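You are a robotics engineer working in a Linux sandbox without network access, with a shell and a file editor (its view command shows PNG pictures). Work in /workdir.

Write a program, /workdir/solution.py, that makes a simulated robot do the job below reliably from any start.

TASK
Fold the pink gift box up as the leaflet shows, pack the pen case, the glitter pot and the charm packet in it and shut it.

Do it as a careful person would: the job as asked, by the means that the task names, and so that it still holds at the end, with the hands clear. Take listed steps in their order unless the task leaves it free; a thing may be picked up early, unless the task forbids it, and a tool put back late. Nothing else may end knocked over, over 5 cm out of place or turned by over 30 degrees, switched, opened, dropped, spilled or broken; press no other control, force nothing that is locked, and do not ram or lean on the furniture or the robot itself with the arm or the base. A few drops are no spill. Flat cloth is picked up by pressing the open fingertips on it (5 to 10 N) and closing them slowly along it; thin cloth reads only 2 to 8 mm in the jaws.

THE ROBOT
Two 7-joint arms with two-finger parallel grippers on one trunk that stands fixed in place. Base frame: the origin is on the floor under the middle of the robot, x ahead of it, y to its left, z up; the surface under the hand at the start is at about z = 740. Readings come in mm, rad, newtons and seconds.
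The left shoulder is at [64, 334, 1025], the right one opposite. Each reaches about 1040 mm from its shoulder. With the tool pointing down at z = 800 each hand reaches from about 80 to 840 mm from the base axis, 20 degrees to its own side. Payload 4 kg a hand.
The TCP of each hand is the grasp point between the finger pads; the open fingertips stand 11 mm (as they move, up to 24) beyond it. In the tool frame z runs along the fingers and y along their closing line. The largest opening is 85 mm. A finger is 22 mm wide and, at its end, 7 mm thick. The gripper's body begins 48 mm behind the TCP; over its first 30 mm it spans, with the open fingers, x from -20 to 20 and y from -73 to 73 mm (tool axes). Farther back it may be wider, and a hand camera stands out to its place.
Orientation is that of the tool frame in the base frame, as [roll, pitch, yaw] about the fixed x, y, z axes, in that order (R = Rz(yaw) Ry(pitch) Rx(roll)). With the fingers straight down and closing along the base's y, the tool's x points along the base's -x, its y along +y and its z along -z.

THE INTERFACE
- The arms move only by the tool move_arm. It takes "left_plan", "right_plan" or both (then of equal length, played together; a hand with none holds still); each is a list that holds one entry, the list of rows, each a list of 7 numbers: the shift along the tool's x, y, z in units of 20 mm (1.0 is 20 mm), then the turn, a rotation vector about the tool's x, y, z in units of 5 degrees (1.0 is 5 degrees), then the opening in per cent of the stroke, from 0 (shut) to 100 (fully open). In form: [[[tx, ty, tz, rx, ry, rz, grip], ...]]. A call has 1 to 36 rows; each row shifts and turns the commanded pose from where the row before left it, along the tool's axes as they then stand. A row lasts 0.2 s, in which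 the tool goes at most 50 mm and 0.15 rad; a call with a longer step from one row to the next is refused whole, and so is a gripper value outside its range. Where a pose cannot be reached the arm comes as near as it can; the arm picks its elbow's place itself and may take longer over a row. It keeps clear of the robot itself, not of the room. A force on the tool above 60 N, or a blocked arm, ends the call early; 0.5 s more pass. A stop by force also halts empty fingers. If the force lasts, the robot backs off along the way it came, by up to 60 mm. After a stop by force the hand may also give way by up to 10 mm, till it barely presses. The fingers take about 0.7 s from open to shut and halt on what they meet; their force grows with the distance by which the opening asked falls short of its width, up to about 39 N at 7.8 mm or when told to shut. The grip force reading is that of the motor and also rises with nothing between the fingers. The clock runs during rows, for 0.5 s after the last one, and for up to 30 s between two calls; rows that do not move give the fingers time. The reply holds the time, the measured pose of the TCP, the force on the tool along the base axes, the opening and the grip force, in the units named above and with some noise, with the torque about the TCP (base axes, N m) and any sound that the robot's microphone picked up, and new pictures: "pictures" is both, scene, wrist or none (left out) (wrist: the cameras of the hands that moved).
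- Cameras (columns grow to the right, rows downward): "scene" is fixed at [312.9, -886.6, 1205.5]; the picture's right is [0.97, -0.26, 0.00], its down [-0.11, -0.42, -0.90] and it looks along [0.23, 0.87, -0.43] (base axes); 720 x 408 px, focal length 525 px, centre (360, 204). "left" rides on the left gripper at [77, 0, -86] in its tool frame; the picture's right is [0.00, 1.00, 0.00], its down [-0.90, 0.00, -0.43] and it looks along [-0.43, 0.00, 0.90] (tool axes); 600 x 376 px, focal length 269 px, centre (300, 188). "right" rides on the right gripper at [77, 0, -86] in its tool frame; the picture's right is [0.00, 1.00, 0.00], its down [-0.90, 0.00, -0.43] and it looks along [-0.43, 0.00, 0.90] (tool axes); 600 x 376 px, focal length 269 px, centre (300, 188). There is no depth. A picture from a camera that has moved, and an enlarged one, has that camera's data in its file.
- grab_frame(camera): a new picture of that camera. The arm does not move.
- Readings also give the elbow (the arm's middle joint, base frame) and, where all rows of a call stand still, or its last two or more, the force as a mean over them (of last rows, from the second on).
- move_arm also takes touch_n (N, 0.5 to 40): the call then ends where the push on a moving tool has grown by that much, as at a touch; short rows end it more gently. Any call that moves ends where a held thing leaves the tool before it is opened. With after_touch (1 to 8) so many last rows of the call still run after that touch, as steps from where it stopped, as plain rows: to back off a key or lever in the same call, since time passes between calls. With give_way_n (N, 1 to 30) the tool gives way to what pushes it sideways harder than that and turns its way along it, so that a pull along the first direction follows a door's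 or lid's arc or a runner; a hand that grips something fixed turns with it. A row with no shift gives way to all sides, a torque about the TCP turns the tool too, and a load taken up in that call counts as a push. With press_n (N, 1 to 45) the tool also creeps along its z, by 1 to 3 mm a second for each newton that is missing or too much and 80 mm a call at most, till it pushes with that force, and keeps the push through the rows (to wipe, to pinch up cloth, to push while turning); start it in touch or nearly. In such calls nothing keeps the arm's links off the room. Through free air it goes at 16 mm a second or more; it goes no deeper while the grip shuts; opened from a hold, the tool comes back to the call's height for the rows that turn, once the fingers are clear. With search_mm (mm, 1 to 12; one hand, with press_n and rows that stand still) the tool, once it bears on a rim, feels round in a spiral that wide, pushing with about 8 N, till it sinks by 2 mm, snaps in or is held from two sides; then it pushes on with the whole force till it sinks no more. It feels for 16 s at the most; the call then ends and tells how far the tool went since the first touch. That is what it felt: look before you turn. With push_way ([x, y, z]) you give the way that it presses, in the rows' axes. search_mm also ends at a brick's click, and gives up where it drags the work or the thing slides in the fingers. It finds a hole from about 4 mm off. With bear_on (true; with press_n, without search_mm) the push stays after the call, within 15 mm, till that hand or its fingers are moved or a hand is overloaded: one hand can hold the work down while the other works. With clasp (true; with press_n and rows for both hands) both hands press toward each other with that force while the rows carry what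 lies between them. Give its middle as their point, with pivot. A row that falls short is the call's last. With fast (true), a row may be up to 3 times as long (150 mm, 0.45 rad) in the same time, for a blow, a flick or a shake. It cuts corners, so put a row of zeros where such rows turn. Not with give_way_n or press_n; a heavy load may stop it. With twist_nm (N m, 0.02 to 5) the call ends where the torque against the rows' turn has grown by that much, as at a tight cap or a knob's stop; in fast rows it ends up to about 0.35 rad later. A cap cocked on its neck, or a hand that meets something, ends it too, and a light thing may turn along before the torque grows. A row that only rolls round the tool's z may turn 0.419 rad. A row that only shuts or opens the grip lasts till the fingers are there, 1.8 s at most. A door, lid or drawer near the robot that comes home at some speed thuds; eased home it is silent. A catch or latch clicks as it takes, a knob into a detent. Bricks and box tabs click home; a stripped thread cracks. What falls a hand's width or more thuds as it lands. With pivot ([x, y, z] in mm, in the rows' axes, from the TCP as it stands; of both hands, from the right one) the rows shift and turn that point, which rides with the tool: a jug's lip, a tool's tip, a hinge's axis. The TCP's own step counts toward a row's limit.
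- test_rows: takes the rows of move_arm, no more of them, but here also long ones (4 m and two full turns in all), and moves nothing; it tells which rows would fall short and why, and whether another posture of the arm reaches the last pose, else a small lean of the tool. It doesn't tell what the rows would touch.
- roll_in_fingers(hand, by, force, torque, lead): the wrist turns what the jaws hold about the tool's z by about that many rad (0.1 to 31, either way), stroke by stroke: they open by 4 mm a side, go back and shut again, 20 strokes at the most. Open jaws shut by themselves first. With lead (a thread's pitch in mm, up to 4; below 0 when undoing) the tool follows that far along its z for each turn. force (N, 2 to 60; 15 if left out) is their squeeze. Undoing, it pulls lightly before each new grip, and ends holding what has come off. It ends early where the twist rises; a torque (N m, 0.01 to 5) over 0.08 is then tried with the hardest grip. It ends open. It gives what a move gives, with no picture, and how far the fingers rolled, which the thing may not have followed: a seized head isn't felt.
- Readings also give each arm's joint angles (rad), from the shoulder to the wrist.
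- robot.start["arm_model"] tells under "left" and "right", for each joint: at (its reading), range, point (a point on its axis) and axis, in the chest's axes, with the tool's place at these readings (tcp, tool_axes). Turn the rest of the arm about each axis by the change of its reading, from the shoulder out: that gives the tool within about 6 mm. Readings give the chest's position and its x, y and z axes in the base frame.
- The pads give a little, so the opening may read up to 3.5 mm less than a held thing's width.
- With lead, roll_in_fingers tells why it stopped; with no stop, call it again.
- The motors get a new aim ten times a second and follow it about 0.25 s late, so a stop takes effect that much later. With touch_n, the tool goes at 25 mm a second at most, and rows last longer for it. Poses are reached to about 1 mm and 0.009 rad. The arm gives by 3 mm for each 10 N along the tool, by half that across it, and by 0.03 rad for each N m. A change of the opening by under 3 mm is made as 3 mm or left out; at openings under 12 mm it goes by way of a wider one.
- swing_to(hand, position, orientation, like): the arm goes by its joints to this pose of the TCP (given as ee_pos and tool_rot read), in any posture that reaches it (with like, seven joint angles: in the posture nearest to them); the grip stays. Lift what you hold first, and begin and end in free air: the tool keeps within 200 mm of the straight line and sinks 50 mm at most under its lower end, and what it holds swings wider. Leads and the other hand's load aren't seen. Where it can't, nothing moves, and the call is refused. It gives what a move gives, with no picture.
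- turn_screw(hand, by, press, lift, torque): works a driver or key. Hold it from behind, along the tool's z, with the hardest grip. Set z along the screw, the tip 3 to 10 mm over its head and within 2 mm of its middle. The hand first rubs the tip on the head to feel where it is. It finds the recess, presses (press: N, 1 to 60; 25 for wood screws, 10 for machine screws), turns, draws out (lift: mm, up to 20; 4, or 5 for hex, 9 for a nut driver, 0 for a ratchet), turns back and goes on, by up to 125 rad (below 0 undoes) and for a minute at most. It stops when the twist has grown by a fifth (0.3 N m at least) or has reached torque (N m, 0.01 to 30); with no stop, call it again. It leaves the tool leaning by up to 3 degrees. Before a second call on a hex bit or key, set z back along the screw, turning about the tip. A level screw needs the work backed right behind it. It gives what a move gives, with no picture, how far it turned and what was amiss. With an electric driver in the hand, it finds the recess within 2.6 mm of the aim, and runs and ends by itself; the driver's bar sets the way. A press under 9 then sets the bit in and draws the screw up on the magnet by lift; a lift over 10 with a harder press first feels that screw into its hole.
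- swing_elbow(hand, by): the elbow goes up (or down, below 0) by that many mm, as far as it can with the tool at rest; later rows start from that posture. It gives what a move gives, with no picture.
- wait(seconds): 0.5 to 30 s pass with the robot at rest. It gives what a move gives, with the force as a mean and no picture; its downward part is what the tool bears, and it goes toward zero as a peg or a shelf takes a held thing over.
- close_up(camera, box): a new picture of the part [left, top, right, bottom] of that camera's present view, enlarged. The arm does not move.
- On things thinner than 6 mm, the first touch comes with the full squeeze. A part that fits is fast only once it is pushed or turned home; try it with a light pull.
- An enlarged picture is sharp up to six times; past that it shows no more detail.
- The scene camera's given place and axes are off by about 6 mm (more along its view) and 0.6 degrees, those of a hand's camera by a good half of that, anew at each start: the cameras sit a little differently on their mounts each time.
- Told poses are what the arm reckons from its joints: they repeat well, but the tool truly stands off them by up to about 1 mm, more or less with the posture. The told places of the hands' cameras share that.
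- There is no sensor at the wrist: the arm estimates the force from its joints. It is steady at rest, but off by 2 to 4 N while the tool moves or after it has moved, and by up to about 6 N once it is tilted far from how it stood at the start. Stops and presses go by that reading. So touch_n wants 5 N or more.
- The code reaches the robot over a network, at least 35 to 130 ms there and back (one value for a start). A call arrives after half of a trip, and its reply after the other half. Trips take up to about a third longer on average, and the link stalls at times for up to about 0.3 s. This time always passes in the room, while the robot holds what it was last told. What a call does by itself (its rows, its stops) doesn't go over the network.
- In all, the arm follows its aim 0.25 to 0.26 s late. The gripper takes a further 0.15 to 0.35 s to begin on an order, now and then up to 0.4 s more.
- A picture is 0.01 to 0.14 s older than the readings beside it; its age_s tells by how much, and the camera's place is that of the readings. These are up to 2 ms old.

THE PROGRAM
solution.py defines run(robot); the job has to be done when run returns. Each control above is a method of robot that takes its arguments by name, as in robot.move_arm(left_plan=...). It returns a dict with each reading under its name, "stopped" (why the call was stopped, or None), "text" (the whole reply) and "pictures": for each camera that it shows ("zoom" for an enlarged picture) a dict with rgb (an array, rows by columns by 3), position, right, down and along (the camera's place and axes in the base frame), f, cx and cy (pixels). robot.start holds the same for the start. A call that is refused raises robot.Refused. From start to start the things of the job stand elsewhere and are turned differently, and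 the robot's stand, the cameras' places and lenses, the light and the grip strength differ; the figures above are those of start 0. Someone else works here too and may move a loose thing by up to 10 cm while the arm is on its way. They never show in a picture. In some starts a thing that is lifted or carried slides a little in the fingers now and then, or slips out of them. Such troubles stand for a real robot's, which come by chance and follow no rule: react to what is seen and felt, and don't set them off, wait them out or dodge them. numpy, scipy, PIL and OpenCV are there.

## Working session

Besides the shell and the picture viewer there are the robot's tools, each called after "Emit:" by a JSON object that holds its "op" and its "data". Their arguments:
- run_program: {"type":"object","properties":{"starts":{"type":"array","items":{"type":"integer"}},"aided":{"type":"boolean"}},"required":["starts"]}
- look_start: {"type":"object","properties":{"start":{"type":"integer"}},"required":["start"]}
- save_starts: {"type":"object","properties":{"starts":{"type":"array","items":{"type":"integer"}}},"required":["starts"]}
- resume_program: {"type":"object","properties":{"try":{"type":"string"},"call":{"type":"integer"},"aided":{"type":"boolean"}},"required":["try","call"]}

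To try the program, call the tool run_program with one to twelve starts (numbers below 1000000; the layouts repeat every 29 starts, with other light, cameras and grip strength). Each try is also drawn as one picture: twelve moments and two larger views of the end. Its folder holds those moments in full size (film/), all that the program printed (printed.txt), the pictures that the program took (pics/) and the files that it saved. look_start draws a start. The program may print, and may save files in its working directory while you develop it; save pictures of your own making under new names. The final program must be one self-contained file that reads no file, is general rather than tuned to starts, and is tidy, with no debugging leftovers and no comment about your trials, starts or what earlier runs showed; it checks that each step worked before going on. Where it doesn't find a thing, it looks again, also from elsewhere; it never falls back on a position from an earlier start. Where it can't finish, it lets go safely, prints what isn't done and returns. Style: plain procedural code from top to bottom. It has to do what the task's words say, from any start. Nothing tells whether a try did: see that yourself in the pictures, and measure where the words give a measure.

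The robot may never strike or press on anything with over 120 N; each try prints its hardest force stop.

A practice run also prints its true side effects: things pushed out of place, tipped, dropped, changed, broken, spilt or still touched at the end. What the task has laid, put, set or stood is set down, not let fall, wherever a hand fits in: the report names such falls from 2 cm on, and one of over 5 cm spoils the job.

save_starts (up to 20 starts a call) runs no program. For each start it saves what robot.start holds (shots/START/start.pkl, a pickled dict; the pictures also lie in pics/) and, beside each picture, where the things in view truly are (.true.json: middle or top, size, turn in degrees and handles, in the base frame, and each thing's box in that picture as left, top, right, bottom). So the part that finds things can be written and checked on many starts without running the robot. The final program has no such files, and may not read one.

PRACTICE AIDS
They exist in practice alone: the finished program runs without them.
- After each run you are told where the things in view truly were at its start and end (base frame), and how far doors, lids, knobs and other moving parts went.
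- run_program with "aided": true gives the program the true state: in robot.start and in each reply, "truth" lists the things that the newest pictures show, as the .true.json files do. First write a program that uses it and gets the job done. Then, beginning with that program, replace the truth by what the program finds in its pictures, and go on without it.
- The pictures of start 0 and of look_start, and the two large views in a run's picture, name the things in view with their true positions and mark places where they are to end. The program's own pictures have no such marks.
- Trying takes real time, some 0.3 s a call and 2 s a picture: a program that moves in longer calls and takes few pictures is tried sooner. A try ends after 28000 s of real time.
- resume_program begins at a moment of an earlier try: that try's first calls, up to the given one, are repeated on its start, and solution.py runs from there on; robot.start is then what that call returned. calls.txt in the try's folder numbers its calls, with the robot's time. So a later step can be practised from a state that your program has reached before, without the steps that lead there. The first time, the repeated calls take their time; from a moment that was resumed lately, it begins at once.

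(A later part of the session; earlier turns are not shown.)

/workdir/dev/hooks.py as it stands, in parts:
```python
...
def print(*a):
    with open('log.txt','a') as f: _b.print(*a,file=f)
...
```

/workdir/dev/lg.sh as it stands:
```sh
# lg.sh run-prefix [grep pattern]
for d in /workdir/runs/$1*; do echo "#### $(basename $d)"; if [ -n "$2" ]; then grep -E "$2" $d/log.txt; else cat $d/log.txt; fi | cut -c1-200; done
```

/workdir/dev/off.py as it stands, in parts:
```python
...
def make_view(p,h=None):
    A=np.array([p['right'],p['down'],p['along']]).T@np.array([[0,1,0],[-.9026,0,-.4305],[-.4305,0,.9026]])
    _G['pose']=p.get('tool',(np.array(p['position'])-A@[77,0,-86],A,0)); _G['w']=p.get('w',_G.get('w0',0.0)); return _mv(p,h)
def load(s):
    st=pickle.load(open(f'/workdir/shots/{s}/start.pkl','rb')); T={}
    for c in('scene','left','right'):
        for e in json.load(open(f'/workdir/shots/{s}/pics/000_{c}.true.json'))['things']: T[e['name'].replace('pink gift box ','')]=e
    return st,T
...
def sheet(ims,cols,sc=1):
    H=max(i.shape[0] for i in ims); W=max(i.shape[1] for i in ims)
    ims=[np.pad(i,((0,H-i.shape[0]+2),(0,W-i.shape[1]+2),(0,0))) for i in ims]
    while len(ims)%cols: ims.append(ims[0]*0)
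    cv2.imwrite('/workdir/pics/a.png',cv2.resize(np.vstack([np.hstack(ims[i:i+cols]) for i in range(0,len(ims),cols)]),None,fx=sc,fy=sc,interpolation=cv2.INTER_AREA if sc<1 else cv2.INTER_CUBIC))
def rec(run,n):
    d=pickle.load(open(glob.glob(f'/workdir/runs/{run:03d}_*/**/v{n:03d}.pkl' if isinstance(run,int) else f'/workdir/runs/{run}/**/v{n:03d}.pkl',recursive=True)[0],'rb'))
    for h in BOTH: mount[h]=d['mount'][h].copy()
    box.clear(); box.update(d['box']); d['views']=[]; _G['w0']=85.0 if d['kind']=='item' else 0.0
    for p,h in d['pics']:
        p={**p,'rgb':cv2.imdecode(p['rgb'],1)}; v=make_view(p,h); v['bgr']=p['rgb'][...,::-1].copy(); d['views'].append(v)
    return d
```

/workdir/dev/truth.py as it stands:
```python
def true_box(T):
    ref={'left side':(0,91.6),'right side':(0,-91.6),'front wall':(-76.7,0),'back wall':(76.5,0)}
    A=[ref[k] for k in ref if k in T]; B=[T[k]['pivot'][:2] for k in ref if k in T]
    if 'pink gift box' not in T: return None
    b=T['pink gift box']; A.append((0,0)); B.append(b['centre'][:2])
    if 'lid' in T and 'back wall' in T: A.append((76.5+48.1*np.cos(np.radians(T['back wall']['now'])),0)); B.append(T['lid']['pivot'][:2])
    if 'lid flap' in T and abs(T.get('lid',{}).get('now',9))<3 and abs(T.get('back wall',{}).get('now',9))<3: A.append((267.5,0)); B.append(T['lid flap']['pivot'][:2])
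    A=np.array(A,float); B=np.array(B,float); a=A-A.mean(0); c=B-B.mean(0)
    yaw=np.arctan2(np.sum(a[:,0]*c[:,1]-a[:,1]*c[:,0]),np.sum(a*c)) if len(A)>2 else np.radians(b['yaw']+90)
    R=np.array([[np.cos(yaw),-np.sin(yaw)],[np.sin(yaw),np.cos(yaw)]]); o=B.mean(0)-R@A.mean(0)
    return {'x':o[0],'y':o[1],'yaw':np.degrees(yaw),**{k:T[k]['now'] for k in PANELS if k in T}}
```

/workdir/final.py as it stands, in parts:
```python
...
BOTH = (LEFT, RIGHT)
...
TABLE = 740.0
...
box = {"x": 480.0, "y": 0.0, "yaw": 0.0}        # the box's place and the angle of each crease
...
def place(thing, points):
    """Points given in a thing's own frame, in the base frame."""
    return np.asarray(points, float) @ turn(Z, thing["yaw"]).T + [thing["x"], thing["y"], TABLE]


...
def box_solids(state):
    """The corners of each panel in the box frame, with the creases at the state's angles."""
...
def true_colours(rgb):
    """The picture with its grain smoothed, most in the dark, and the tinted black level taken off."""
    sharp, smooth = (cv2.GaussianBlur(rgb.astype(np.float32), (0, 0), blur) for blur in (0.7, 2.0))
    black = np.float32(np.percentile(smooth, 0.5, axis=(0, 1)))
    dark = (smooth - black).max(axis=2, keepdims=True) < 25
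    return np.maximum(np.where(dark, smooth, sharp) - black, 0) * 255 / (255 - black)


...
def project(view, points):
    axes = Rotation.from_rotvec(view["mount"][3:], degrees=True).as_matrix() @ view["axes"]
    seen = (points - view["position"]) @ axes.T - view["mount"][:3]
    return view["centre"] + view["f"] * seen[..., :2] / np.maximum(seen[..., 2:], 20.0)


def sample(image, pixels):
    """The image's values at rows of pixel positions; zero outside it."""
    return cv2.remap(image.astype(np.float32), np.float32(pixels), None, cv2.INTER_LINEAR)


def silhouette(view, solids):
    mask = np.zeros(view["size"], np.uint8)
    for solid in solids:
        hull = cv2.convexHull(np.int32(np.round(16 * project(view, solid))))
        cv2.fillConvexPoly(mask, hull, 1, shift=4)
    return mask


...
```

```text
truly, at the start (base frame, mm): pink gift box middle [502.0, -21.0, 741.0], turned -121.0 degrees; pen case middle [375.0, 339.0, 749.0], turned 111.0 degrees; pink gift box inside top [503.0, -22.0, 743.0], turned -121.0 degrees; glitter pot middle [402.0, -235.0, 750.0], turned -114.0 degrees; charm packet middle [481.0, -255.0, 749.0], turned -58.0 degrees; pink gift box left front ear middle [473.0, 131.0, 741.0], turned to -0.0 degrees (shut 90.0, open 0.0); pink gift box right back ear middle [529.0, -171.0, 741.0], turned to 0.0 degrees (shut 90.0, open 0.0); pink gift box right side middle [443.0, -120.0, 741.0], turned to 0.0 degrees (shut 90.0, open 0.0); pink gift box left side middle [561.0, 79.0, 741.0], turned to 0.0 degrees (shut 90.0, open 0.0); pink gift box right lid wing middle [620.0, -213.0, 741.0], turned to 0.0 degrees (shut 90.0, open 0.0); pink gift box back wall middle [589.0, -72.0, 741.0], turned to -0.0 degrees (shut 90.0, open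 0.0); pink gift box front wall middle [415.0, 30.0, 741.0], turned to -0.0 degrees (shut 90.0, open 0.0); pink gift box wall top middle [392.0, 44.0, 741.0], turned to -0.0 degrees (shut 90.0, open 0.0); pink gift box inner wall middle [369.0, 58.0, 741.0], turned to 0.0 degrees (shut 90.0, open 0.0); pink gift box lid middle [671.0, -121.0, 741.0], turned to 0.0 degrees (shut 90.0, open 0.0); pink gift box right front ear middle [355.0, -68.0, 741.0], turned to -0.0 degrees (shut 90.0, open 0.0)
truly, at the end (base frame, mm): pink gift box right lid wing middle [415.0, -102.0, 768.0], turned to 93.3 degrees (shut 90.0, open 0.0); pink gift box left lid wing middle [418.0, 71.0, 768.0], turned to 90.3 degrees (shut 90.0, open 0.0); pink gift box right side middle [410.0, -107.0, 766.0], turned to 90.8 degrees (shut 90.0, open 0.0); pink gift box left side middle [413.0, 75.0, 766.0], turned to 91.1 degrees (shut 90.0, open 0.0); pink gift box lid middle [419.0, -16.0, 787.0], turned to 94.6 degrees (shut 90.0, open 0.0); pink gift box wall top middle [338.0, -15.0, 789.0], turned to 92.3 degrees (shut 90.0, open 0.0); pink gift box inner wall middle [342.0, -15.0, 766.0], turned to 86.8 degrees (shut 90.0, open 0.0); pink gift box back wall middle [489.0, -18.0, 766.0], turned to 87.5 degrees (shut 90.0, open 0.0); pink gift box front wall middle [335.0, -15.0, 766.0], turned to 89.4 degrees (shut 90.0, open 0.0)
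truly, parts that move: pink gift box left front ear turns from 90 (shut) to 0 (open) degrees: -0 at the start, -78.2 to 161.3 on the way, 89.6 at the end; pink gift box right back ear turns from 90 (shut) to 0 (open) degrees: 0 at the start, -78.5 to 159.6 on the way, 89.5 at the end; pink gift box right side turns from 90 (shut) to 0 (open) degrees: 0 at the start, -0.2 to 160.8 on the way, 90.8 at the end; pink gift box left side turns from 90 (shut) to 0 (open) degrees: 0 at the start, -0.2 to 160.7 on the way, 91.1 at the end; pink gift box right lid wing turns from 90 (shut) to 0 (open) degrees: 0 at the start, 0 to 156.6 on the way, 93.3 at the end; pink gift box back wall turns from 90 (shut) to 0 (open) degrees: -0 at the start, -0.2 to 90.6 on the way, 87.5 at the end; pink gift box front wall turns from 90 (shut) to 0 (open) degrees: -0 at the start, -0 to 90.9 on the way, 89.4 at the end; pink gift box wall top turns from 90 (shut) to 0 (open) degrees: -0 at the start, -0 to 97.8 on the way, 92.3 at the end

start 66: the program ran to its end; ended at 1058 s after 438 calls; force stops 0; side effects: none; picture: runs/057_start66/film.png
truly, at the start (base frame, mm): pink gift box middle [469.0, -149.0, 741.0], turned -109.0 degrees; pen case middle [497.0, 142.0, 749.0], turned 52.0 degrees; pink gift box inside top [470.0, -149.0, 743.0], turned -109.0 degrees; glitter pot middle [380.0, -391.0, 750.0], turned -57.0 degrees; charm packet middle [473.0, -405.0, 749.0], turned -92.0 degrees; pink gift box left front ear middle [410.0, -6.0, 741.0], turned to -0.0 degrees (shut 90.0, open 0.0); pink gift box wall top middle [348.0, -106.0, 741.0], turned to -0.0 degrees (shut 90.0, open 0.0); pink gift box inner wall middle [322.0, -98.0, 741.0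], turned to 0.0 degrees (shut 90.0, open 0.0); pink gift box front wall middle [374.0, -115.0, 741.0], turned to -0.0 degrees (shut 90.0, open 0.0); pink gift box left side middle [507.0, -40.0, 741.0], turned to 0.0 degrees (shut 90.0, open 0.0); pink gift box right back ear middle [525.0, -291.0, 741.0], turned to 0.0 degrees (shut 90.0, open 0.0); pink gift box right side middle [431.0, -258.0, 741.0], turned to 0.0 degrees (shut 90.0, open 0.0); pink gift box right lid wing middle [622.0, -314.0, 741.0], turned to 0.0 degrees (shut 90.0, open 0.0); pink gift box right front ear middle [334.0, -224.0, 741.0], turned to -0.0 degrees (shut 90.0, open 0.0); pink gift box left back ear middle [602.0, -73.0, 741.0], turned to 0.0 degrees (shut 90.0, open 0.0); pink gift box back wall middle [564.0, -182.0, 741.0], turned to -0.0 degrees (shut 90.0, open 0.0)
truly, at the end (base frame, mm): pink gift box right lid wing middle [418.0, -234.0, 769.0], turned to 94.3 degrees (shut 90.0, open 0.0); pink gift box left lid wing middle [423.0, -62.0, 769.0], turned to 90.1 degrees (shut 90.0, open 0.0); pink gift box right side middle [413.0, -239.0, 766.0], turned to 91.4 degrees (shut 90.0, open 0.0); pink gift box left side middle [418.0, -58.0, 766.0], turned to 91.4 degrees (shut 90.0, open 0.0); pink gift box lid middle [423.0, -149.0, 787.0], turned to 94.4 degrees (shut 90.0, open 0.0); pink gift box wall top middle [342.0, -146.0, 789.0], turned to 91.7 degrees (shut 90.0, open 0.0); pink gift box lid flap middle [350.0, -147.0, 765.0], turned to 85.3 degrees (shut 90.0, open 0.0); pink gift box inner wall middle [346.0, -147.0, 766.0], turned to 87.4 degrees (shut 90.0, open 0.0); pink gift box back wall middle [493.0, -150.0, 766.0], turned to 87.5 degrees (shut 90.0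, open 0.0); pink gift box front wall middle [339.0, -146.0, 766.0], turned to 89.4 degrees (shut 90.0, open 0.0)
truly, parts that move: pink gift box left front ear turns from 90 (shut) to 0 (open) degrees: -0 at the start, -78.1 to 160.1 on the way, 89.6 at the end; pink gift box wall top turns from 90 (shut) to 0 (open) degrees: -0 at the start, -0 to 97.7 on the way, 91.7 at the end; pink gift box inner wall turns from 90 (shut) to 0 (open) degrees: 0 at the start, -0.1 to 108.9 on the way, 87.4 at the end; pink gift box front wall turns from 90 (shut) to 0 (open) degrees: -0 at the start, -0 to 90.9 on the way, 89.4 at the end; pink gift box left side turns from 90 (shut) to 0 (open) degrees: 0 at the start, -0.1 to 160.7 on the way, 91.4 at the end; pink gift box right back ear turns from 90 (shut) to 0 (open) degrees: 0 at the start, -78.8 to 157.7 on the way, 89.5 at the end; pink gift box right side turns from 90 (shut) to 0 (open) degrees: 0 at the start, -0.1 to 161 on the way, 91.4 at the end; pink gift box right lid wing turns from 90 (shut) to 0 (open) degrees: 0 at the start, 0 to 158.4 on the way, 94.3 at the end

start 68: the program ran to its end; ended at 1092 s after 435 calls; force stops 0; side effects: none; picture: runs/057_start68/film.png
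truly, at the start (base frame, mm): pink gift box middle [450.0, 78.0, 741.0], turned -105.0 degrees; pen case middle [478.0, 390.0, 749.0], turned -48.0 degrees; pink gift box inside top [452.0, 78.0, 743.0], turned -105.0 degrees; glitter pot middle [395.0, -187.0, 750.0], turned -80.0 degrees; charm packet middle [491.0, -214.0, 749.0], turned -99.0 degrees; pink gift box left side middle [479.0, 190.0, 741.0], turned to 0.0 degrees (shut 90.0, open 0.0); pink gift box left front ear middle [380.0, 216.0, 741.0], turned to -0.0 degrees (shut 90.0, open 0.0); pink gift box front wall middle [353.0, 104.0, 741.0], turned to -0.0 degrees (shut 90.0, open 0.0); pink gift box right side middle [421.0, -33.0, 741.0], turned to 0.0 degrees (shut 90.0, open 0.0); pink gift box wall top middle [326.0, 111.0, 741.0], turned to -0.0 degrees (shut 90.0, open 0.0); pink gift box right back ear middle [518.0, -58.0, 741.0], turned to 0.0 degrees (shut 90.0, open 0.0); pink gift box inner wall middle [300.0, 117.0, 741.0], turned to 0.0 degrees (shut 90.0, open 0.0); pink gift box left back ear middle [576.0, 165.0, 741.0], turned to 0.0 degrees (shut 90.0, open 0.0); pink gift box back wall middle [548.0, 53.0, 741.0], turned to -0.0 degrees (shut 90.0, open 0.0); pink gift box right front ear middle [322.0, -8.0, 741.0], turned to -0.0 degrees (shut 90.0, open 0.0); pink gift box right lid wing middle [617.0, -74.0, 741.0], turned to 0.0 degrees (shut 90.0, open 0.0)
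truly, at the end (base frame, mm): pink gift box middle [417.0, 79.0, 741.0], turned -90.0 degrees; pink gift box left lid wing middle [421.0, 164.0, 769.0], turned to 94.5 degrees (shut 90.0, open 0.0); pink gift box right lid wing middle [422.0, -8.0, 769.0], turned to 90.3 degrees (shut 90.0, open 0.0); pink gift box left side middle [416.0, 170.0, 766.0], turned to 91.4 degrees (shut 90.0, open 0.0); pink gift box right side middle [417.0, -12.0, 766.0], turned to 91.4 degrees (shut 90.0, open 0.0); pink gift box lid middle [424.0, 79.0, 787.0], turned to 94.3 degrees (shut 90.0, open 0.0); pink gift box wall top middle [343.0, 78.0, 789.0], turned to 91.7 degrees (shut 90.0, open 0.0); pink gift box lid flap middle [352.0, 78.0, 765.0], turned to 85.4 degrees (shut 90.0, open 0.0); pink gift box inner wall middle [347.0, 78.0, 766.0], turned to 87.5 degrees (shut 90.0, open 0.0); pink gift box back wall middle [494.0, 79.0, 766.0], turned to 87.5 degrees (shut 90.0, open 0.0); pink gift box front wall middle [340.0, 78.0, 766.0], turned to 89.4 degrees (shut 90.0, open 0.0)
truly, parts that move: pink gift box left side turns from 90 (shut) to 0 (open) degrees: 0 at the start, -0.2 to 160.8 on the way, 91.4 at the end; pink gift box left front ear turns from 90 (shut) to 0 (open) degrees: -0 at the start, -78.5 to 163.5 on the way, 89.6 at the end; pink gift box front wall turns from 90 (shut) to 0 (open) degrees: -0 at the start, -0 to 91.3 on the way, 89.4 at the end; pink gift box right side turns from 90 (shut) to 0 (open) degrees: 0 at the start, -0.2 to 160.5 on the way, 91.4 at the end; pink gift box wall top turns from 90 (shut) to 0 (open) degrees: -0 at the start, -0 to 97.8 on the way, 91.7 at the end; pink gift box right back ear turns from 90 (shut) to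 0 (open) degrees: 0 at the start, -77.6 to 157.6 on the way, 89.8 at the end; pink gift box inner wall turns from 90 (shut) to 0 (open) degrees: 0 at the start, 0 to 108.5 on the way, 87.5 at the end; pink gift box left back ear turns from 90 (shut) to 0 (open) degrees: 0 at the start, -78.5 to 156.7 on the way, 89.5 at the end

start 70: the program ran to its end; ended at 1085 s after 442 calls; force stops 0; side effects: none; picture: runs/057_start70/film.png
truly, at the start (base frame, mm): pink gift box middle [439.0, -52.0, 741.0], turned -94.0 degrees; pen case middle [464.0, 223.0, 749.0], turned -73.0 degrees; pink gift box inside top [441.0, -52.0, 743.0], turned -94.0 degrees; glitter pot middle [401.0, -352.0, 750.0], turned -89.0 degrees; charm packet middle [472.0, -328.0, 749.0], turned -71.0 degrees; pink gift box left front ear middle [345.0, 70.0, 741.0], turned to -0.0 degrees (shut 90.0, open 0.0); pink gift box left side middle [448.0, 63.0, 741.0], turned to 0.0 degrees (shut 90.0, open 0.0); pink gift box front wall middle [339.0, -45.0, 741.0], turned to -0.0 degrees (shut 90.0, open 0.0); pink gift box wall top middle [311.0, -43.0, 741.0], turned to -0.0 degrees (shut 90.0, open 0.0); pink gift box inner wall middle [284.0, -41.0, 741.0], turned to 0.0 degrees (shut 90.0, open 0.0); pink gift box left back ear middle [547.0, 56.0, 741.0], turned to 0.0 degrees (shut 90.0, open 0.0); pink gift box right side middle [431.0, -168.0, 741.0], turned to 0.0 degrees (shut 90.0, open 0.0); pink gift box right back ear middle [531.0, -175.0, 741.0], turned to 0.0 degrees (shut 90.0, open 0.0); pink gift box back wall middle [540.0, -60.0, 741.0], turned to -0.0 degrees (shut 90.0, open 0.0); pink gift box right front ear middle [328.0, -160.0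, 741.0], turned to -0.0 degrees (shut 90.0, open 0.0); pink gift box right lid wing middle [630.0, -172.0, 741.0], turned to 0.0 degrees (shut 90.0, open 0.0)
truly, at the end (base frame, mm): pink gift box left lid wing middle [419.0, 34.0, 769.0], turned to 89.7 degrees (shut 90.0, open 0.0); pink gift box right side middle [413.0, -144.0, 766.0], turned to 91.4 degrees (shut 90.0, open 0.0); pink gift box left side middle [414.0, 38.0, 766.0], turned to 91.4 degrees (shut 90.0, open 0.0); pink gift box lid middle [421.0, -53.0, 787.0], turned to 94.3 degrees (shut 90.0, open 0.0); pink gift box wall top middle [340.0, -53.0, 789.0], turned to 92.2 degrees (shut 90.0, open 0.0); pink gift box lid flap middle [348.0, -53.0, 765.0], turned to 85.3 degrees (shut 90.0, open 0.0); pink gift box inner wall middle [344.0, -53.0, 766.0], turned to 86.9 degrees (shut 90.0, open 0.0); pink gift box back wall middle [491.0, -53.0, 766.0], turned to 87.5 degrees (shut 90.0, open 0.0); pink gift box front wall middle [337.0, -53.0, 766.0], turned to 89.4 degrees (shut 90.0, open 0.0)
truly, parts that move: pink gift box left front ear turns from 90 (shut) to 0 (open) degrees: -0 at the start, -77.7 to 160.3 on the way, 89.6 at the end; pink gift box left side turns from 90 (shut) to 0 (open) degrees: 0 at the start, 0 to 160.5 on the way, 91.4 at the end; pink gift box front wall turns from 90 (shut) to 0 (open) degrees: -0 at the start, -0 to 91.3 on the way, 89.4 at the end; pink gift box wall top turns from 90 (shut) to 0 (open) degrees: -0 at the start, -0 to 97.9 on the way, 92.2 at the end; pink gift box inner wall turns from 90 (shut) to 0 (open) degrees: 0 at the start, 0 to 101.6 on the way, 86.9 at the end; pink gift box left back ear turns from 90 (shut) to 0 (open)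 degrees: 0 at the start, -77.7 to 160.4 on the way, 90.1 at the end; pink gift box right side turns from 90 (shut) to 0 (open) degrees: 0 at the start, 0 to 160.8 on the way, 91.4 at the end; pink gift box right back ear turns from 90 (shut) to 0 (open) degrees: 0 at the start, -78.6 to 156.3 on the way, 89.5 at the end

start 71: the program ran to its end; ended at 1088 s after 453 calls; force stops 0; side effects: none; picture: runs/057_start71/film.png
truly, at the start (base frame, mm): pink gift box middle [433.0, 1.0, 741.0], turned -103.0 degrees; pen case middle [350.0, 359.0, 749.0], turned 175.0 degrees; pink gift box inside top [434.0, 0.0, 743.0], turned -103.0 degrees; glitter pot middle [336.0, -205.0, 750.0], turned -76.0 degrees; charm packet middle [428.0, -223.0, 749.0], turned -77.0 degrees; pink gift box left side middle [459.0, 113.0, 741.0], turned to 0.0 degrees (shut 90.0, open 0.0); pink gift box left back ear middle [557.0, 90.0, 741.0], turned to 0.0 degrees (shut 90.0, open 0.0); pink gift box left front ear middle [359.0, 137.0, 741.0], turned to -0.0 degrees (shut 90.0, open 0.0); pink gift box right side middle [406.0, -112.0, 741.0], turned to 0.0 degrees (shut 90.0, open 0.0); pink gift box left lid wing middle [651.0, 58.0, 741.0], turned to 0.0 degrees (shut 90.0, open 0.0); pink gift box right back ear middle [504.0, -135.0, 741.0], turned to 0.0 degrees (shut 90.0, open 0.0); pink gift box back wall middle [531.0, -22.0, 741.0], turned to -0.0 degrees (shut 90.0, open 0.0); pink gift box right front ear middle [307.0, -88.0, 741.0], turned to -0.0 degrees (shut 90.0, open 0.0); pink gift box front wall middle [335.0, 24.0, 741.0], turned to -0.0 degrees (shut 90.0, open 0.0); box leaflet middle [824.0, 119.0, 873.0], turned -76.0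 degrees; pink gift box wall top middle [308.0, 30.0, 741.0], turned to -0.0 degrees (shut 90.0, open 0.0)
truly, at the end (base frame, mm): pink gift box right lid wing middle [414.0, -76.0, 769.0], turned to 89.7 degrees (shut 90.0, open 0.0); pink gift box right side middle [409.0, -79.0, 766.0], turned to 91.4 degrees (shut 90.0, open 0.0); pink gift box left side middle [407.0, 102.0, 766.0], turned to 91.4 degrees (shut 90.0, open 0.0); pink gift box lid middle [415.0, 12.0, 787.0], turned to 94.3 degrees (shut 90.0, open 0.0); pink gift box wall top middle [335.0, 11.0, 789.0], turned to 92.3 degrees (shut 90.0, open 0.0); pink gift box lid flap middle [343.0, 11.0, 765.0], turned to 85.4 degrees (shut 90.0, open 0.0); pink gift box inner wall middle [339.0, 11.0, 766.0], turned to 86.8 degrees (shut 90.0, open 0.0); pink gift box back wall middle [486.0, 12.0, 766.0], turned to 87.5 degrees (shut 90.0, open 0.0); pink gift box front wall middle [331.0, 11.0, 766.0], turned to 89.4 degrees (shut 90.0, open 0.0)
truly, parts that move: pink gift box left side turns from 90 (shut) to 0 (open) degrees: 0 at the start, 0 to 160.6 on the way, 91.4 at the end; pink gift box left back ear turns from 90 (shut) to 0 (open) degrees: 0 at the start, -77.9 to 158.9 on the way, 89.7 at the end; pink gift box left front ear turns from 90 (shut) to 0 (open) degrees: -0 at the start, -78 to 163 on the way, 89.6 at the end; pink gift box right side turns from 90 (shut) to 0 (open) degrees: 0 at the start, 0 to 160.7 on the way, 91.4 at the end; pink gift box left lid wing turns from 90 (shut) to 0 (open) degrees: 0 at the start, 0 to 157.2 on the way, 93.6 at the end; pink gift box right back ear turns from 90 (shut) to 0 (open) degrees: 0 at the start, -78.2 to 157.2 on the way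, 90.2 at the end; pink gift box back wall turns from 90 (shut) to 0 (open) degrees: -0 at the start, -0.2 to 90.6 on the way, 87.5 at the end; pink gift box right front ear turns from 90 (shut) to 0 (open) degrees: -0 at the start, -78.2 to 161.5 on the way, 89.6 at the end

start 72: the program ran to its end; ended at 85 s after 33 calls; force stops 0; side effects: none; picture: runs/057_start72/film.png
truly, at the start (base frame, mm): pink gift box middle [401.0, 5.0, 741.0], turned -100.0 degrees; pen case middle [432.0, 288.0, 749.0], turned -160.0 degrees; pink gift box inside top [402.0, 5.0, 743.0], turned -100.0 degrees; glitter pot middle [368.0, -254.0, 750.0], turned -70.0 degrees; charm packet middle [469.0, -225.0, 749.0], turned -103.0 degrees; pink gift box left back ear middle [520.0, 101.0, 741.0], turned to 0.0 degrees (shut 90.0, open 0.0); pink gift box left side middle [421.0, 119.0, 741.0], turned to 0.0 degrees (shut 90.0, open 0.0); pink gift box left lid wing middle [616.0, 73.0, 741.0], turned to 0.0 degrees (shut 90.0, open 0.0); pink gift box left front ear middle [321.0, 137.0, 741.0], turned to -0.0 degrees (shut 90.0, open 0.0); pink gift box back wall middle [500.0, -13.0, 741.0], turned to -0.0 degrees (shut 90.0, open 0.0); pink gift box right back ear middle [478.0, -127.0, 741.0], turned to 0.0 degrees (shut 90.0, open 0.0); pink gift box right side middle [380.0, -109.0, 741.0], turned to 0.0 degrees (shut 90.0, open 0.0); pink gift box lid middle [594.0, -30.0, 741.0], turned to 0.0 degrees (shut 90.0, open 0.0); pink gift box front wall middle [301.0, 23.0, 741.0], turned to -0.0 degrees (shut 90.0, open 0.0); pink gift box right lid wing middle [578.0, -134.0, 741.0], turned to 0.0 degrees (shut 90.0, open 0.0); pink gift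 box right front ear middle [279.0, -90.0, 741.0], turned to -0.0 degrees (shut 90.0, open 0.0)
truly, at the end (base frame, mm): pink gift box middle [401.0, 5.0, 741.0], turned -100.0 degrees; pen case middle [432.0, 288.0, 749.0], turned -160.0 degrees; pink gift box inside top [402.0, 5.0, 743.0], turned -100.0 degrees; glitter pot middle [368.0, -254.0, 750.0], turned -70.0 degrees; charm packet middle [469.0, -225.0, 749.0], turned -103.0 degrees; folded purple t-shirt middle [730.0, -429.0, 771.0], turned -89.0 degrees; purple t-shirt middle [723.0, 489.0, 773.0], its own corners (two of the hem, then the upper outer ends) [[708.0, 445.0, 741.0], [704.0, 500.0, 741.0], [704.0, 588.0, 741.0], [774.0, 444.0, 741.0]], the middle of its top edge [725.0, 519.0, 797.0], 19% lying open; pink gift box right back ear middle [478.0, -127.0, 741.0], turned to 0.0 degrees (shut 90.0, open 0.0); folded purple t-shirt middle [740.0, -425.0, 750.0], turned -91.0 degrees; pink gift box right lid wing middle [578.0, -134.0, 741.0], turned to 0.0 degrees (shut 90.0, open 0.0); pink gift box left side middle [421.0, 119.0, 741.0], turned to 0.0 degrees (shut 90.0, open 0.0); pink gift box left back ear middle [520.0, 101.0, 741.0], turned to 0.0 degrees (shut 90.0, open 0.0); pink gift box right side middle [380.0, -109.0, 741.0], turned to 0.0 degrees (shut 90.0, open 0.0); pink gift box left front ear middle [321.0, 137.0, 741.0], turned to -0.0 degrees (shut 90.0, open 0.0); pink gift box left lid wing middle [616.0, 73.0, 741.0], turned to 0.0 degrees (shut 90.0, open 0.0); pink gift box right front ear middle [279.0, -90.0, 741.0], turned to -0.0 degrees (shut 90.0, open 0.0)
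truly, parts that move: pink gift box left back ear turns from 90 (shut) to 0 (open) degrees: 0 at the start, 0 to 0 on the way, 0 at the end; pink gift box left side turns from 90 (shut) to 0 (open) degrees: 0 at the start, 0 to 0 on the way, 0 at the end; pink gift box left lid wing turns from 90 (shut) to 0 (open) degrees: 0 at the start, 0 to 0 on the way, 0 at the end; pink gift box left front ear turns from 90 (shut) to 0 (open) degrees: -0 at the start, -0 to -0 on the way, -0 at the end; pink gift box back wall turns from 90 (shut) to 0 (open) degrees: -0 at the start, -0 to -0 on the way, -0 at the end; pink gift box right back ear turns from 90 (shut) to 0 (open) degrees: 0 at the start, 0 to 0 on the way, 0 at the end; pink gift box right side turns from 90 (shut) to 0 (open) degrees: 0 at the start, 0 to 0 on the way, 0 at the end; pink gift box lid turns from 90 (shut) to 0 (open) degrees: 0 at the start, 0 to 0 on the way, 0 at the end
```

```bash
cd /workdir; bash dev/lg.sh 057 '^[a-zN]|BAD|NONE|held thing|trouble' | cut -c1-150; head -12 runs/057_start72/log.txt | cut -c1-150; cat dev/item.py
```

```text
#### 057_start58
  v24 pen case NONE
#### 057_start59
#### 057_start60
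#### 057_start61
#### 057_start63
turn the right ears in: a move ended early: stopped in row 15 (left hand): the force on the tool passed its limit at 60 N (the readings are from after
   s1 trouble t=245 19.0 12.0 1 {'LBE': -44.8, 'LS': 95.7, 'RS': 90.6, 'RFE': 67.7, 'RBE': -44.0, 'LFE': -44.7} F [0. 1. 1.] [-0.  1. -0.] w
#### 057_start64
  v26 charm packet NONE
#### 057_start65
   TEXT stopped in row 2 (left hand): the held thing left the tool; the commanded pose is now the measured one
#### 057_start66
#### 057_start68
#### 057_start70
#### 057_start71
   TEXT stopped in row 4 (right hand): the held thing left the tool; the commanded pose is now the measured one
pack the glitter pot: not right yet
#### 057_start72
  v2 pen case NONE
  v3 pen case NONE
  v4 pen case NONE
  v5 pen case NONE
  v6 pen case NONE
  v7 pen case NONE
  v8 pen case NONE
  v9 pen case NONE
  v10 pen case NONE
  v11 pen case NONE
  v12 pen case NONE
Not done: the pen case is not to be found
   s1 trouble t=82 1.0 1.0 0 {} F [1. 0. 0.] [-0.  1.  1.] w
  v1 t=45 n=4 ok (400,4,-10.1) err [-0.8 -1.2  0.2]
   mount [-0.0, 0.0, 0.0, -0.0, -0.0, 0.0] [4.43, -2.58, 4.76, -0.03, -0.12, 0.25]
   table_edge -> 195.8
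  v2 pen case NONE
  v3 pen case NONE
  v4 pen case NONE
  v5 pen case NONE
  v6 pen case NONE
  v7 pen case NONE
  v8 pen case NONE
  v9 pen case NONE
  v10 pen case NONE
exec(open('/workdir/dev/off.py').read())
ims=[]
for a in sys.argv[1:]:
    run,n=a.split(':'); d=rec(run,int(n)); name=d['name']; col,corners=ITEMS[name]; t=d['T'][name]
    r=spot_item(name,d['near'],max(80,d['reach']),d['views'])
    ts={'x':t['centre'][0],'y':t['centre'][1],'yaw':t['yaw']+90*(name[0]=='p')}
    print(a,name,r and np.array([r['x']-ts['x'],r['y']-ts['y']]),'true likeness',item_likeness(name,ts,[item_view(v,col) for v in d['views']]))
    for v in d['views']:
        iv=item_view(v,col); e=cv2.applyColorMap(np.uint8((iv['evidence']+1)*127),cv2.COLORMAP_JET); im=v['bgr'].copy()
        draw(e,v,[place(r or ts,corners)]); c=np.clip(project(v,place(ts,[[0,0,10]]))[0].astype(int),[100,125],[500,251])
        ims+=[x[c[1]-125:c[1]+125,c[0]-100:c[0]+100] for x in(im,e)]
sheet(ims,8,1)
```

```bash
cd /workdir && cat dev/off.py; grep -A14 "== pack the glitter" runs/057_start71/log.txt | cut -c1-140; cat > dev/cls.py <<'EOF'
exec(open('/workdir/dev/off.py').read())
ims=[]
for a in sys.argv[1:]:
    run,n=a.split(':'); d=rec(run,int(n))
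    for v in d['views']:
        m=np.zeros_like(v['bgr'])
        for k,c in(('table',(0,140,0)),('pink',(160,120,255)),('teal',(255,255,0)),('purple',(200,0,120)),('yellow',(0,255,255))): m[v[k]]=c
        ims+=[v['bgr'],m]
sheet(ims,4,0.55)
EOF
python3 dev/cls.py 057_start72:1
```

```text
import sys,json,pickle,time,glob,numpy as np,cv2
np.set_printoptions(precision=1,suppress=True,linewidth=200)
exec(open('/workdir/src/p1.py').read()+open('/workdir/src/p2.py').read())
exec(open('/workdir/dev/truth.py').read())
_mv=make_view; _G={}
def force(h): return np.zeros(3)
def measured(h): return _G['pose']
def opening(h): return _G.get('w',0.0)
def make_view(p,h=None):
    A=np.array([p['right'],p['down'],p['along']]).T@np.array([[0,1,0],[-.9026,0,-.4305],[-.4305,0,.9026]])
    _G['pose']=p.get('tool',(np.array(p['position'])-A@[77,0,-86],A,0)); _G['w']=p.get('w',_G.get('w0',0.0)); return _mv(p,h)
def load(s):
    st=pickle.load(open(f'/workdir/shots/{s}/start.pkl','rb')); T={}
    for c in('scene','left','right'):
        for e in json.load(open(f'/workdir/shots/{s}/pics/000_{c}.true.json'))['things']: T[e['name'].replace('pink gift box ','')]=e
    return st,T
def paint(view):
    im=np.zeros(view['pink'].shape+(3,),np.uint8)
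    for k,c in(('table',(60,140,60)),('pink',(180,150,255)),('teal',(255,255,0)),('purple',(255,0,120)),('yellow',(0,255,255))): im[view[k]]=c
    return im
def draw(im,view,solids,col=(255,255,255)):
    b,n=outline_points(view,solids)
    for p in b@project(view,np.vstack(solids)):
        if 0<=p[0]<im.shape[1]-1 and 0<=p[1]<im.shape[0]-1: im[int(round(p[1])),int(round(p[0]))]=col
    return im
def sheet(ims,cols,sc=1):
    H=max(i.shape[0] for i in ims); W=max(i.shape[1] for i in ims)
    ims=[np.pad(i,((0,H-i.shape[0]+2),(0,W-i.shape[1]+2),(0,0))) for i in ims]
    while len(ims)%cols: ims.append(ims[0]*0)
    cv2.imwrite('/workdir/pics/a.png',cv2.resize(np.vstack([np.hstack(ims[i:i+cols]) for i in range(0,len(ims),cols)]),None,fx=sc,fy=sc,interpolation=cv2.INTER_AREA if sc<1 else cv2.INTER_CUBIC))
def rec(run,n):
    d=pickle.load(open(glob.glob(f'/workdir/runs/{run:03d}_*/**/v{n:03d}.pkl' if isinstance(run,int) else f'/workdir/runs/{run}/**/v{n:03d}.pkl',recursive=True)[0],'rb'))
    for h in BOTH: mount[h]=d['mount'][h].copy()
    box.clear(); box.update(d['box']); d['views']=[]; _G['w0']=85.0 if d['kind']=='item' else 0.0
    for p,h in d['pics']:
        p={**p,'rgb':cv2.imdecode(p['rgb'],1)}; v=make_view(p,h); v['bgr']=p['rgb'][...,::-1].copy(); d['views'].append(v)
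    return d
== pack the glitter pot t=869.4 ['glitter pot']
  v42 glitter pot (336,-205,0) err 0.3 0.2 -14.0 z=750 tilt=0
   gripped glitter pot 43.5 lean 0
   TEXT stopped in row 4 (right hand): the held thing left the tool; the commanded pose is now the measured one
  v43 t=903 n=1 ok (409,10,1.0) err [ 1.5 -0.6  0.6] RS=97/92
  v44 t=906 n=2 ok (410,10,0.7) err [ 2.  -0.1  0.4] FW=87/89 WT=77/92 RBE=99/92
  v45 glitter pot (327,-185,0) err -2.6 0.5 -13.6 z=750 tilt=0
pack the glitter pot: not right yet
  v46 glitter pot (331,-186,0) err 0.5 0.1 -13.6 z=750 tilt=0
   gripped glitter pot 43.5 lean 0
  v47 t=929 n=1 ok (409,10,0.9) err [ 1.5 -0.3  0.6]
  v48 t=942 n=2 ok (409,10,0.7) err [1.2 0.  0.4] FW=90/89
  v49 glitter pot (385,48,1) err -0.6 0.0 -13.1 z=753 tilt=0
== pack the charm packet t=941.5 ['charm packet']
  v50 charm packet (429,-222,13) err 0.5 0.7 0.4 z=749 tilt=0
```

View /workdir/pics/a.png

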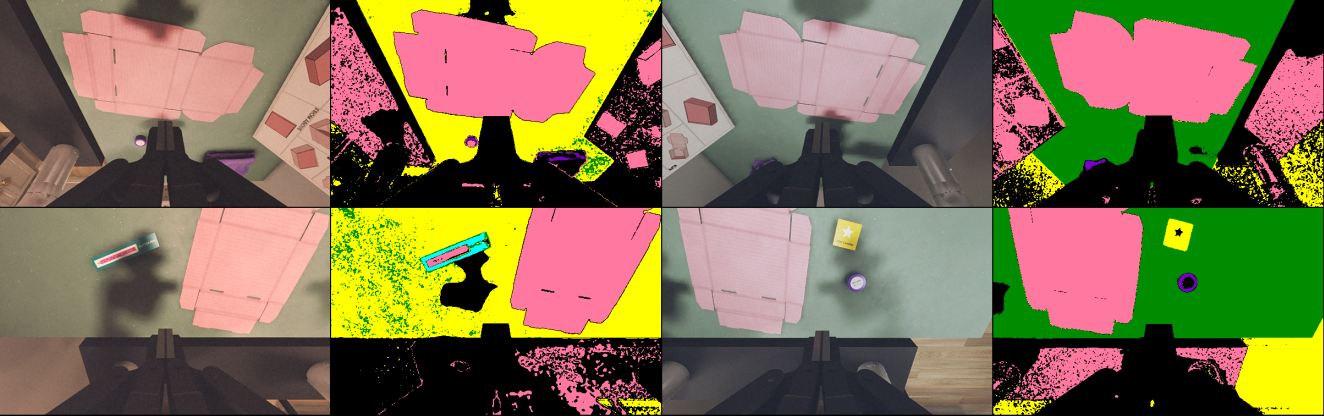

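```bash
cd /workdir && cat > dev/tint.py <<'EOF'
exec(open('/workdir/dev/off.py').read())
def est(rgb):
    rgb=true_colours(rgb); lit=rgb[rgb.max(axis=2)>40]+1
    t=np.log(lit[:,[0,2]]/lit[:,1:2]); g=t[:,0]
    return np.median(t[g<np.percentile(g,20)],axis=0)
for d in sorted(glob.glob('/workdir/runs/05[457]_*')):
    out={1:[],-1:[]}
    for f in sorted(glob.glob(d+'/v*.pkl'))[:36:5]:
        D=pickle.load(open(f,'rb'))
        if D['kind']!='box': continue
        box.clear(); box.update(D['box'])
        for p,h in D['pics']:
            p={**p,'rgb':cv2.imdecode(p['rgb'],1)}; v=make_view(p,h); rgb=true_colours(p['rgb'])+1
            sil=silhouette(v,[place(box,s) for s in box_solids(box)])
            ring=(cv2.dilate(sil,np.ones((51,51)))>0)&(cv2.dilate(sil,np.ones((15,15)))==0)&(rgb.max(axis=2)>50)
            ins=(cv2.erode(sil,np.ones((15,15)))>0)&(rgb.max(axis=2)>50)
            T=lambda m:np.median(np.log(rgb[m][:,[0,2]]/rgb[m][:,1:2]),axis=0)
            out[h].append(np.r_[T(ring),T(ins),est(p['rgb']),np.median(rgb[ring][:,1])/100])
    print(d[-11:].ljust(12),*[f"{(100*np.median(out[h],0)).round().astype(int)} sd{(100*np.std(out[h],0))[[0,1,4,5]].round().astype(int)}" for h in BOTH])
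EOF
OMP_NUM_THREADS=1 python3 dev/tint.py
```

```text
/054_start0  [-26 -20  26   5 -29 -23 119] sd[6 2 1 2] [-24 -24  31   3 -26 -27 101] sd[2 2 2 5]
/054_start1  [-16 -22  28   2 -20 -28 141] sd[1 2 1 2] [-18 -28  26   0 -20 -30 125] sd[1 3 1 3]
054_start10  [-17 -10  14   4 -20 -13 169] sd[1 1 3 4] [-16 -12  19   5 -21 -16 144] sd[1 1 3 3]
054_start11  [-16 -18  17   2 -20 -23 155] sd[1 2 2 4] [-15 -22  17   1 -19 -29 142] sd[1 2 3 6]
054_start12  [-19 -30  31   0 -21 -32 123] sd[1 2 1 2] [-19 -30  32   1 -21 -33 109] sd[1 2 1 3]
054_start13  [-19 -28  30   0 -25 -31 100] sd[2 2 1 2] [-19 -31  41  -5 -24 -36 111] sd[1 2 1 3]
/054_start4  [-16  -7  10   5 -18  -9 159] sd[0 0 3 3] [-13 -11  14   1 -15 -12 178] sd[1 0 1 1]
/054_start6  [-10 -26  27  -3 -12 -32 132] sd[1 3 2 3] [-11 -31  28  -2 -13 -33 133] sd[1 1 1 1]
/054_start8  [-14 -20  15   2 -17 -25 138] sd[1 2 2 3] [ -7 -25  21  -2  -9 -31 149] sd[0 2 2 4]
/054_start9  [ -8 -14  23   0 -11 -16 176] sd[2 1 3 3] [-11 -15  25   4 -16 -17 122] sd[1 2 3 4]
055_start11  [-16 -17  16   2 -20 -23 159] sd[1 2 2 4] [-15 -22  18   1 -19 -30 146] sd[1 2 3 5]
055_start14  [ -8 -28  32  -2 -20 -32 138] sd[2 3 2 1] [-14 -27  35  -1 -18 -31  96] sd[4 2 2 7]
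/055_start2  [-15 -22  22   2 -22 -29 149] sd[2 4 1 2] [-15 -30  33  -1 -20 -35 121] sd[2 4 3 6]
/055_start3  [-18  -5  14   6 -20  -7 160] sd[1 1 2 2] [-13  -8  19   4 -17 -11 145] sd[1 1 2 2]
055_start30  [-16 -18  21   1 -23 -26 155] sd[1 2 2 3] [-23 -21  23   4 -28 -28 120] sd[2 4 3 5]
055_start33  [-14 -19  22  -1 -17 -24 142] sd[1 1 2 2] [-13 -17  22   1 -17 -22 166] sd[1 1 1 2]
055_start38  [-15 -18  27   3 -23 -22 158] sd[1 2 2 3] [-23 -16  22   7 -28 -19 131] sd[1 2 2 4]
/055_start5  [-20 -24  19  -5 -23 -28 141] sd[1 1 2 3] [-21 -16  20   4 -24 -22 115] sd[1 1 0 0]
/055_start7  [-22  -9  26   9 -25 -12 132] sd[1 1 1 3] [-23 -12  29   8 -25 -17 125] sd[1 2 1 2]
/055_start8  [-14 -19  15   2 -17 -24 138] sd[1 2 2 3] [ -7 -26  22  -2  -9 -31 149] sd[0 1 1 3]
057_start58  [-16 -14  19   3 -19 -18 155] sd[1 1 3 3] [-19 -13  17   5 -22 -18 156] sd[0 1 1 2]
057_start59  [-11 -20  23  -1 -15 -28 153] sd[2 2 2 3] [-10 -21  26   0 -16 -31 160] sd[1 3 3 5]
057_start60  [ -5 -17  18  -1  -7 -19 171] sd[0 1 3 5] [-11 -16  13   1 -13 -19 169] sd[0 1 1 0]
057_start61  [-18 -15  27   8 -22 -18 143] sd[1 2 1 2] [-28 -11  19  12 -30 -15 153] sd[1 1 1 3]
057_start63  [-22 -11  14   6 -26 -16 144] sd[2 2 3 3] [-22 -16  17   5 -28 -23 152] sd[2 2 4 4]
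057_start64  [-14  -8   9   4 -17 -11 184] sd[1 0 3 3] [-13 -12  11   1 -16 -14 186] sd[0 0 0 1]
057_start65  [-17 -15  18   3 -20 -18 166] sd[1 1 2 3] [-14 -17  21   0 -18 -23 150] sd[1 1 1 1]
057_start66  [-18 -26  27   1 -21 -30 117] sd[2 2 1 3] [-29 -21  17   7 -32 -25 129] sd[1 2 2 3]
057_start68  [-22 -11  23  11 -26 -14 126] sd[1 2 1 3] [-21 -16  24   8 -24 -19 108] sd[1 1 1 2]
057_start70  [-13 -18  25   4 -16 -21 133] sd[1 2 2 3] [-19 -20  19   4 -22 -25 135] sd[1 1 1 2]
057_start71  [-15 -24  21   0 -18 -28 156] sd[1 2 1 2] [-14 -21  22   4 -17 -28 150] sd[1 2 1 2]
057_start72  [  6 -31  42 -10   1 -39 135] sd[2 3 1 1] [-15 -20  21   4 -17 -24 133] sd[1 1 1 3]
```

```bash
cd /workdir && ls runs/057_start72/pics | head -5; cat > dev/tint2.py <<'EOF'
exec(open('/workdir/dev/off.py').read())
import os
def est(p):
    rgb=true_colours(p['rgb'])+1
    pts=np.array([[(x,y,TABLE) for x in range(340,660,8)] for y in range(-450,351,8)],float)
    v=make_view(p); c=sample(rgb,project(v,pts)).reshape(-1,3); c=c[c.min(axis=1)>30]
    t=np.log(c[:,[0,2]]/c[:,1:2]); return np.r_[100*np.median(t[t[:,0]<np.percentile(t[:,0],50)],axis=0),len(c)/100]
def est2(p):
    rgb=true_colours(p['rgb']); lit=rgb[rgb.min(axis=2)>30]
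    t=np.log(lit[:,[0,2]]/lit[:,1:2]); return 100*np.median(t[t[:,0]<np.percentile(t[:,0],30)],axis=0)
for d in sorted(glob.glob('/workdir/runs/05[457]_*')):
    o=[]
    for c in('left','right','scene'):
        f=f'{d}/pics/000_{c}'
        if not os.path.exists(f+'.png'): continue
        j=json.load(open(f+'.json')); p={**j,'rgb':cv2.imread(f+'.png')[...,::-1].copy()}
        if 'position' not in j: print(j); raise SystemExit
        o.append(f"{est(p).round().astype(int)}{est2(p).round().astype(int)}")
    print(d[-11:].ljust(12),*o)
EOF
OMP_NUM_THREADS=1 python3 dev/tint2.py; cat dev/reg.py
```

```text
000_left.json
000_left.png
000_right.json
000_right.png
000_scene.json
/054_start0  [-30 -25  37][-31 -30] [-10 -20  23][-25 -23] [-30 -29  39][-27 -22]
/054_start1  [-18 -27  23][-22 -36] [-13 -16  24][-17 -21] [-22 -25  34][-18 -18]
054_start10  [-16  -8  28][-28 -24] [-15  -7  31][-20 -12] [-16 -11  30][-16 -12]
054_start11  [-20 -23  37][-25 -30] [-13 -12  14][-14 -14] [-23 -26  38][-15 -12]
054_start12  [-22 -33  34][-24 -37] [-20 -25  20][-22 -28] [-14 -32  36][-13 -33]
054_start13  [-23 -28  24][-28 -35] [-21 -32  29][-26 -33] [-26 -35  33][-16 -24]
/054_start4  [-16  -6  23][-25 -14] [-13 -11  31][-15 -13] [-11  -7  30][-11  -8]
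/054_start6  [ -9 -25  22][-16 -39] [ -9 -20  30][-13 -29] [-13 -31  30][-13 -29]
/054_start8  [-19 -29  32][-21 -32] [ -5 -20  13][ -6 -23] [-13 -30  37][ -9 -23]
/054_start9  [ -5 -10  27][-19 -26] [-8 -6 27][-11 -10] [-19  -5  30][-22  -7]
055_start11  [-20 -23  37][-25 -30] [-13 -12  14][-14 -14] [-23 -26  38][-15 -12]
055_start14  [-18 -29  34][-24 -35] [-16 -20  28][-19 -25] [-22 -30  36][-17 -25]
/055_start2  [-23 -32  30][-25 -35] [ -9 -18  23][-15 -20] [-20 -33  36][-17 -14]
/055_start3  [-22  -8  35][-28 -15] [-11  -6  23][-14  -6] [-23  -8  37][-16  -2]
055_start30  [-24 -30  24][-26 -33] [-20 -15  31][-29 -27] [-32 -29  37][-22 -13]
055_start33  [-14 -18  24][-22 -31] [-14 -18  37][-18 -25] [-22 -17  31][-22 -17]
055_start38  [-19 -15  25][-29 -33] [-26 -11  39][-30 -18] [-27 -11  30][-31 -16]
/055_start5  [-19 -23  23][-27 -37] [-21 -18  31][-24 -25] [-23 -17  34][-24 -19]
/055_start7  [-23 -10  32][-27 -19] [-17  -7  23][-21 -10] [-25 -12  34][-19  -9]
/055_start8  [-19 -29  32][-21 -32] [ -5 -20  13][ -6 -23] [-13 -30  37][ -9 -23]
057_start58  [-21 -20  37][-25 -26] [-16 -11  11][-22 -19] [-23 -20  39][-17 -15]
057_start59  [-18 -33  33][-20 -35] [ -7 -15  21][ -9 -16] [-25 -32  39][-14 -14]
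057_start60  [ -9 -22  35][-12 -27] [ -9 -15  11][-12 -17] [-16 -19  38][-13 -16]
057_start61  [-21 -16  36][-24 -23] [-26  -5  25][-30  -6] [-29 -15  37][-29 -12]
057_start63  [-20  -9  19][-31 -23] [-16  -9  29][-20 -12] [-26  -9  32][-23  -7]
057_start64  [-16  -9  33][-23 -17] [-13 -11  29][-16 -14] [-11 -15  34][-10 -14]
057_start65  [-17 -14  23][-25 -27] [-15 -17  29][-18 -23] [-24 -18  36][-23 -17]
057_start66  [-21 -32  36][-22 -34] [-25 -10  23][-30 -19] [-21 -34  39][-14 -18]
057_start68  [-23  -7  32][-28 -19] [-19  -8  38][-24 -17] [-54   3  30][-54   4]
057_start70  [-16 -20  37][-19 -25] [-18 -17  32][-22 -22] [-23 -23  38][-20 -19]
057_start71  [-14 -24  23][-19 -33] [-15 -22  36][-16 -25] [-15 -27  35][-16 -27]
057_start72  [  5 -32  21][  0 -44] [-16 -21  35][-18 -25] [-21 -23  31][-20 -20]
# vision regression over recorded pictures: reg.py box|item runs...
exec(open('/workdir/dev/off.py').read())
import os
from multiprocessing import Pool
kind=sys.argv[1]
def one(dd):
    M=None; E=[]; bad=[]; run=os.path.basename(dd); tag=run[1:3]+'/'+run[9:]
    for f in sorted(glob.glob(dd+'/v*.pkl')):
        raw=pickle.load(open(f,'rb')); n=int(f[-7:-4])
        if raw['kind']!=kind and not raw.get('calibrate'): continue
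        if kind=='item' and (n>60): continue
        d=rec(run,n); T=d['T']
        if M is not None:
            for h in BOTH: mount[h][:]=M[h]
        if d['kind']=='item':
            t=T.get(d['name'])
            if not t or t['tilt']>3 or not d['views']: continue
            c=np.array([t['centre']]); px=[project(v,c)[0] for v in d['views']]
            seen=any(20<p[0]<580 and 15<p[1]<250 for p in px); moved=np.hypot(c[0,0]-d['near']['x'],c[0,1]-d['near']['y'])>12 and d['reach']<100
            r=spot_item(d['name'],d['near'],d['reach'],d['views'])
            if r:
                e=np.array([r['x']-c[0,0],r['y']-c[0,1],0 if d['name'][0]=='g' else (r['yaw']-t['yaw']+45)%90-45])
                if np.abs(e).max()>4: bad.append(f"{tag}:{n}{d['name'][0]}{'M'*int(moved)}={e.round().astype(int).tolist()}".replace(' ',''))
                else: E.append(e)
            elif seen and not moved: bad.append(f"{tag}:{n}{d['name'][0]}")
            continue
        tb=true_box(T)
        if d['calibrate'] and M is not None: continue
        if not d['calibrate'] and(abs(box['yaw']-tb['yaw'])>5 or np.hypot(box['x']-tb['x'],box['y']-tb['y'])>12 or abs(tb.get('lid',0)-box.get('lid',0))>15): continue
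        ok=fit_box(d['views'],d['calibrate'])
        if d['calibrate']: M={h:mount[h].copy() for h in BOTH}
        if kind=='box':
            if ok: E.append([box[k]-tb[k] for k in('x','y','yaw')])
            else: bad.append(f'{tag}:{n}')
    return E,bad
with Pool(2) as p: R=p.map(one,[d for r in sys.argv[2:] for d in sorted(glob.glob(f'/workdir/runs/{r}*'))],1)
E=np.array(sum((r[0] for r in R),[])); np.set_printoptions(precision=2)
print(kind,len(E),'mean',E.mean(0),'rms',np.sqrt((E**2).mean(0)),'p99',np.percentile(abs(E),99,axis=0),'bad',' '.join(sum((r[1] for r in R),[])))
```

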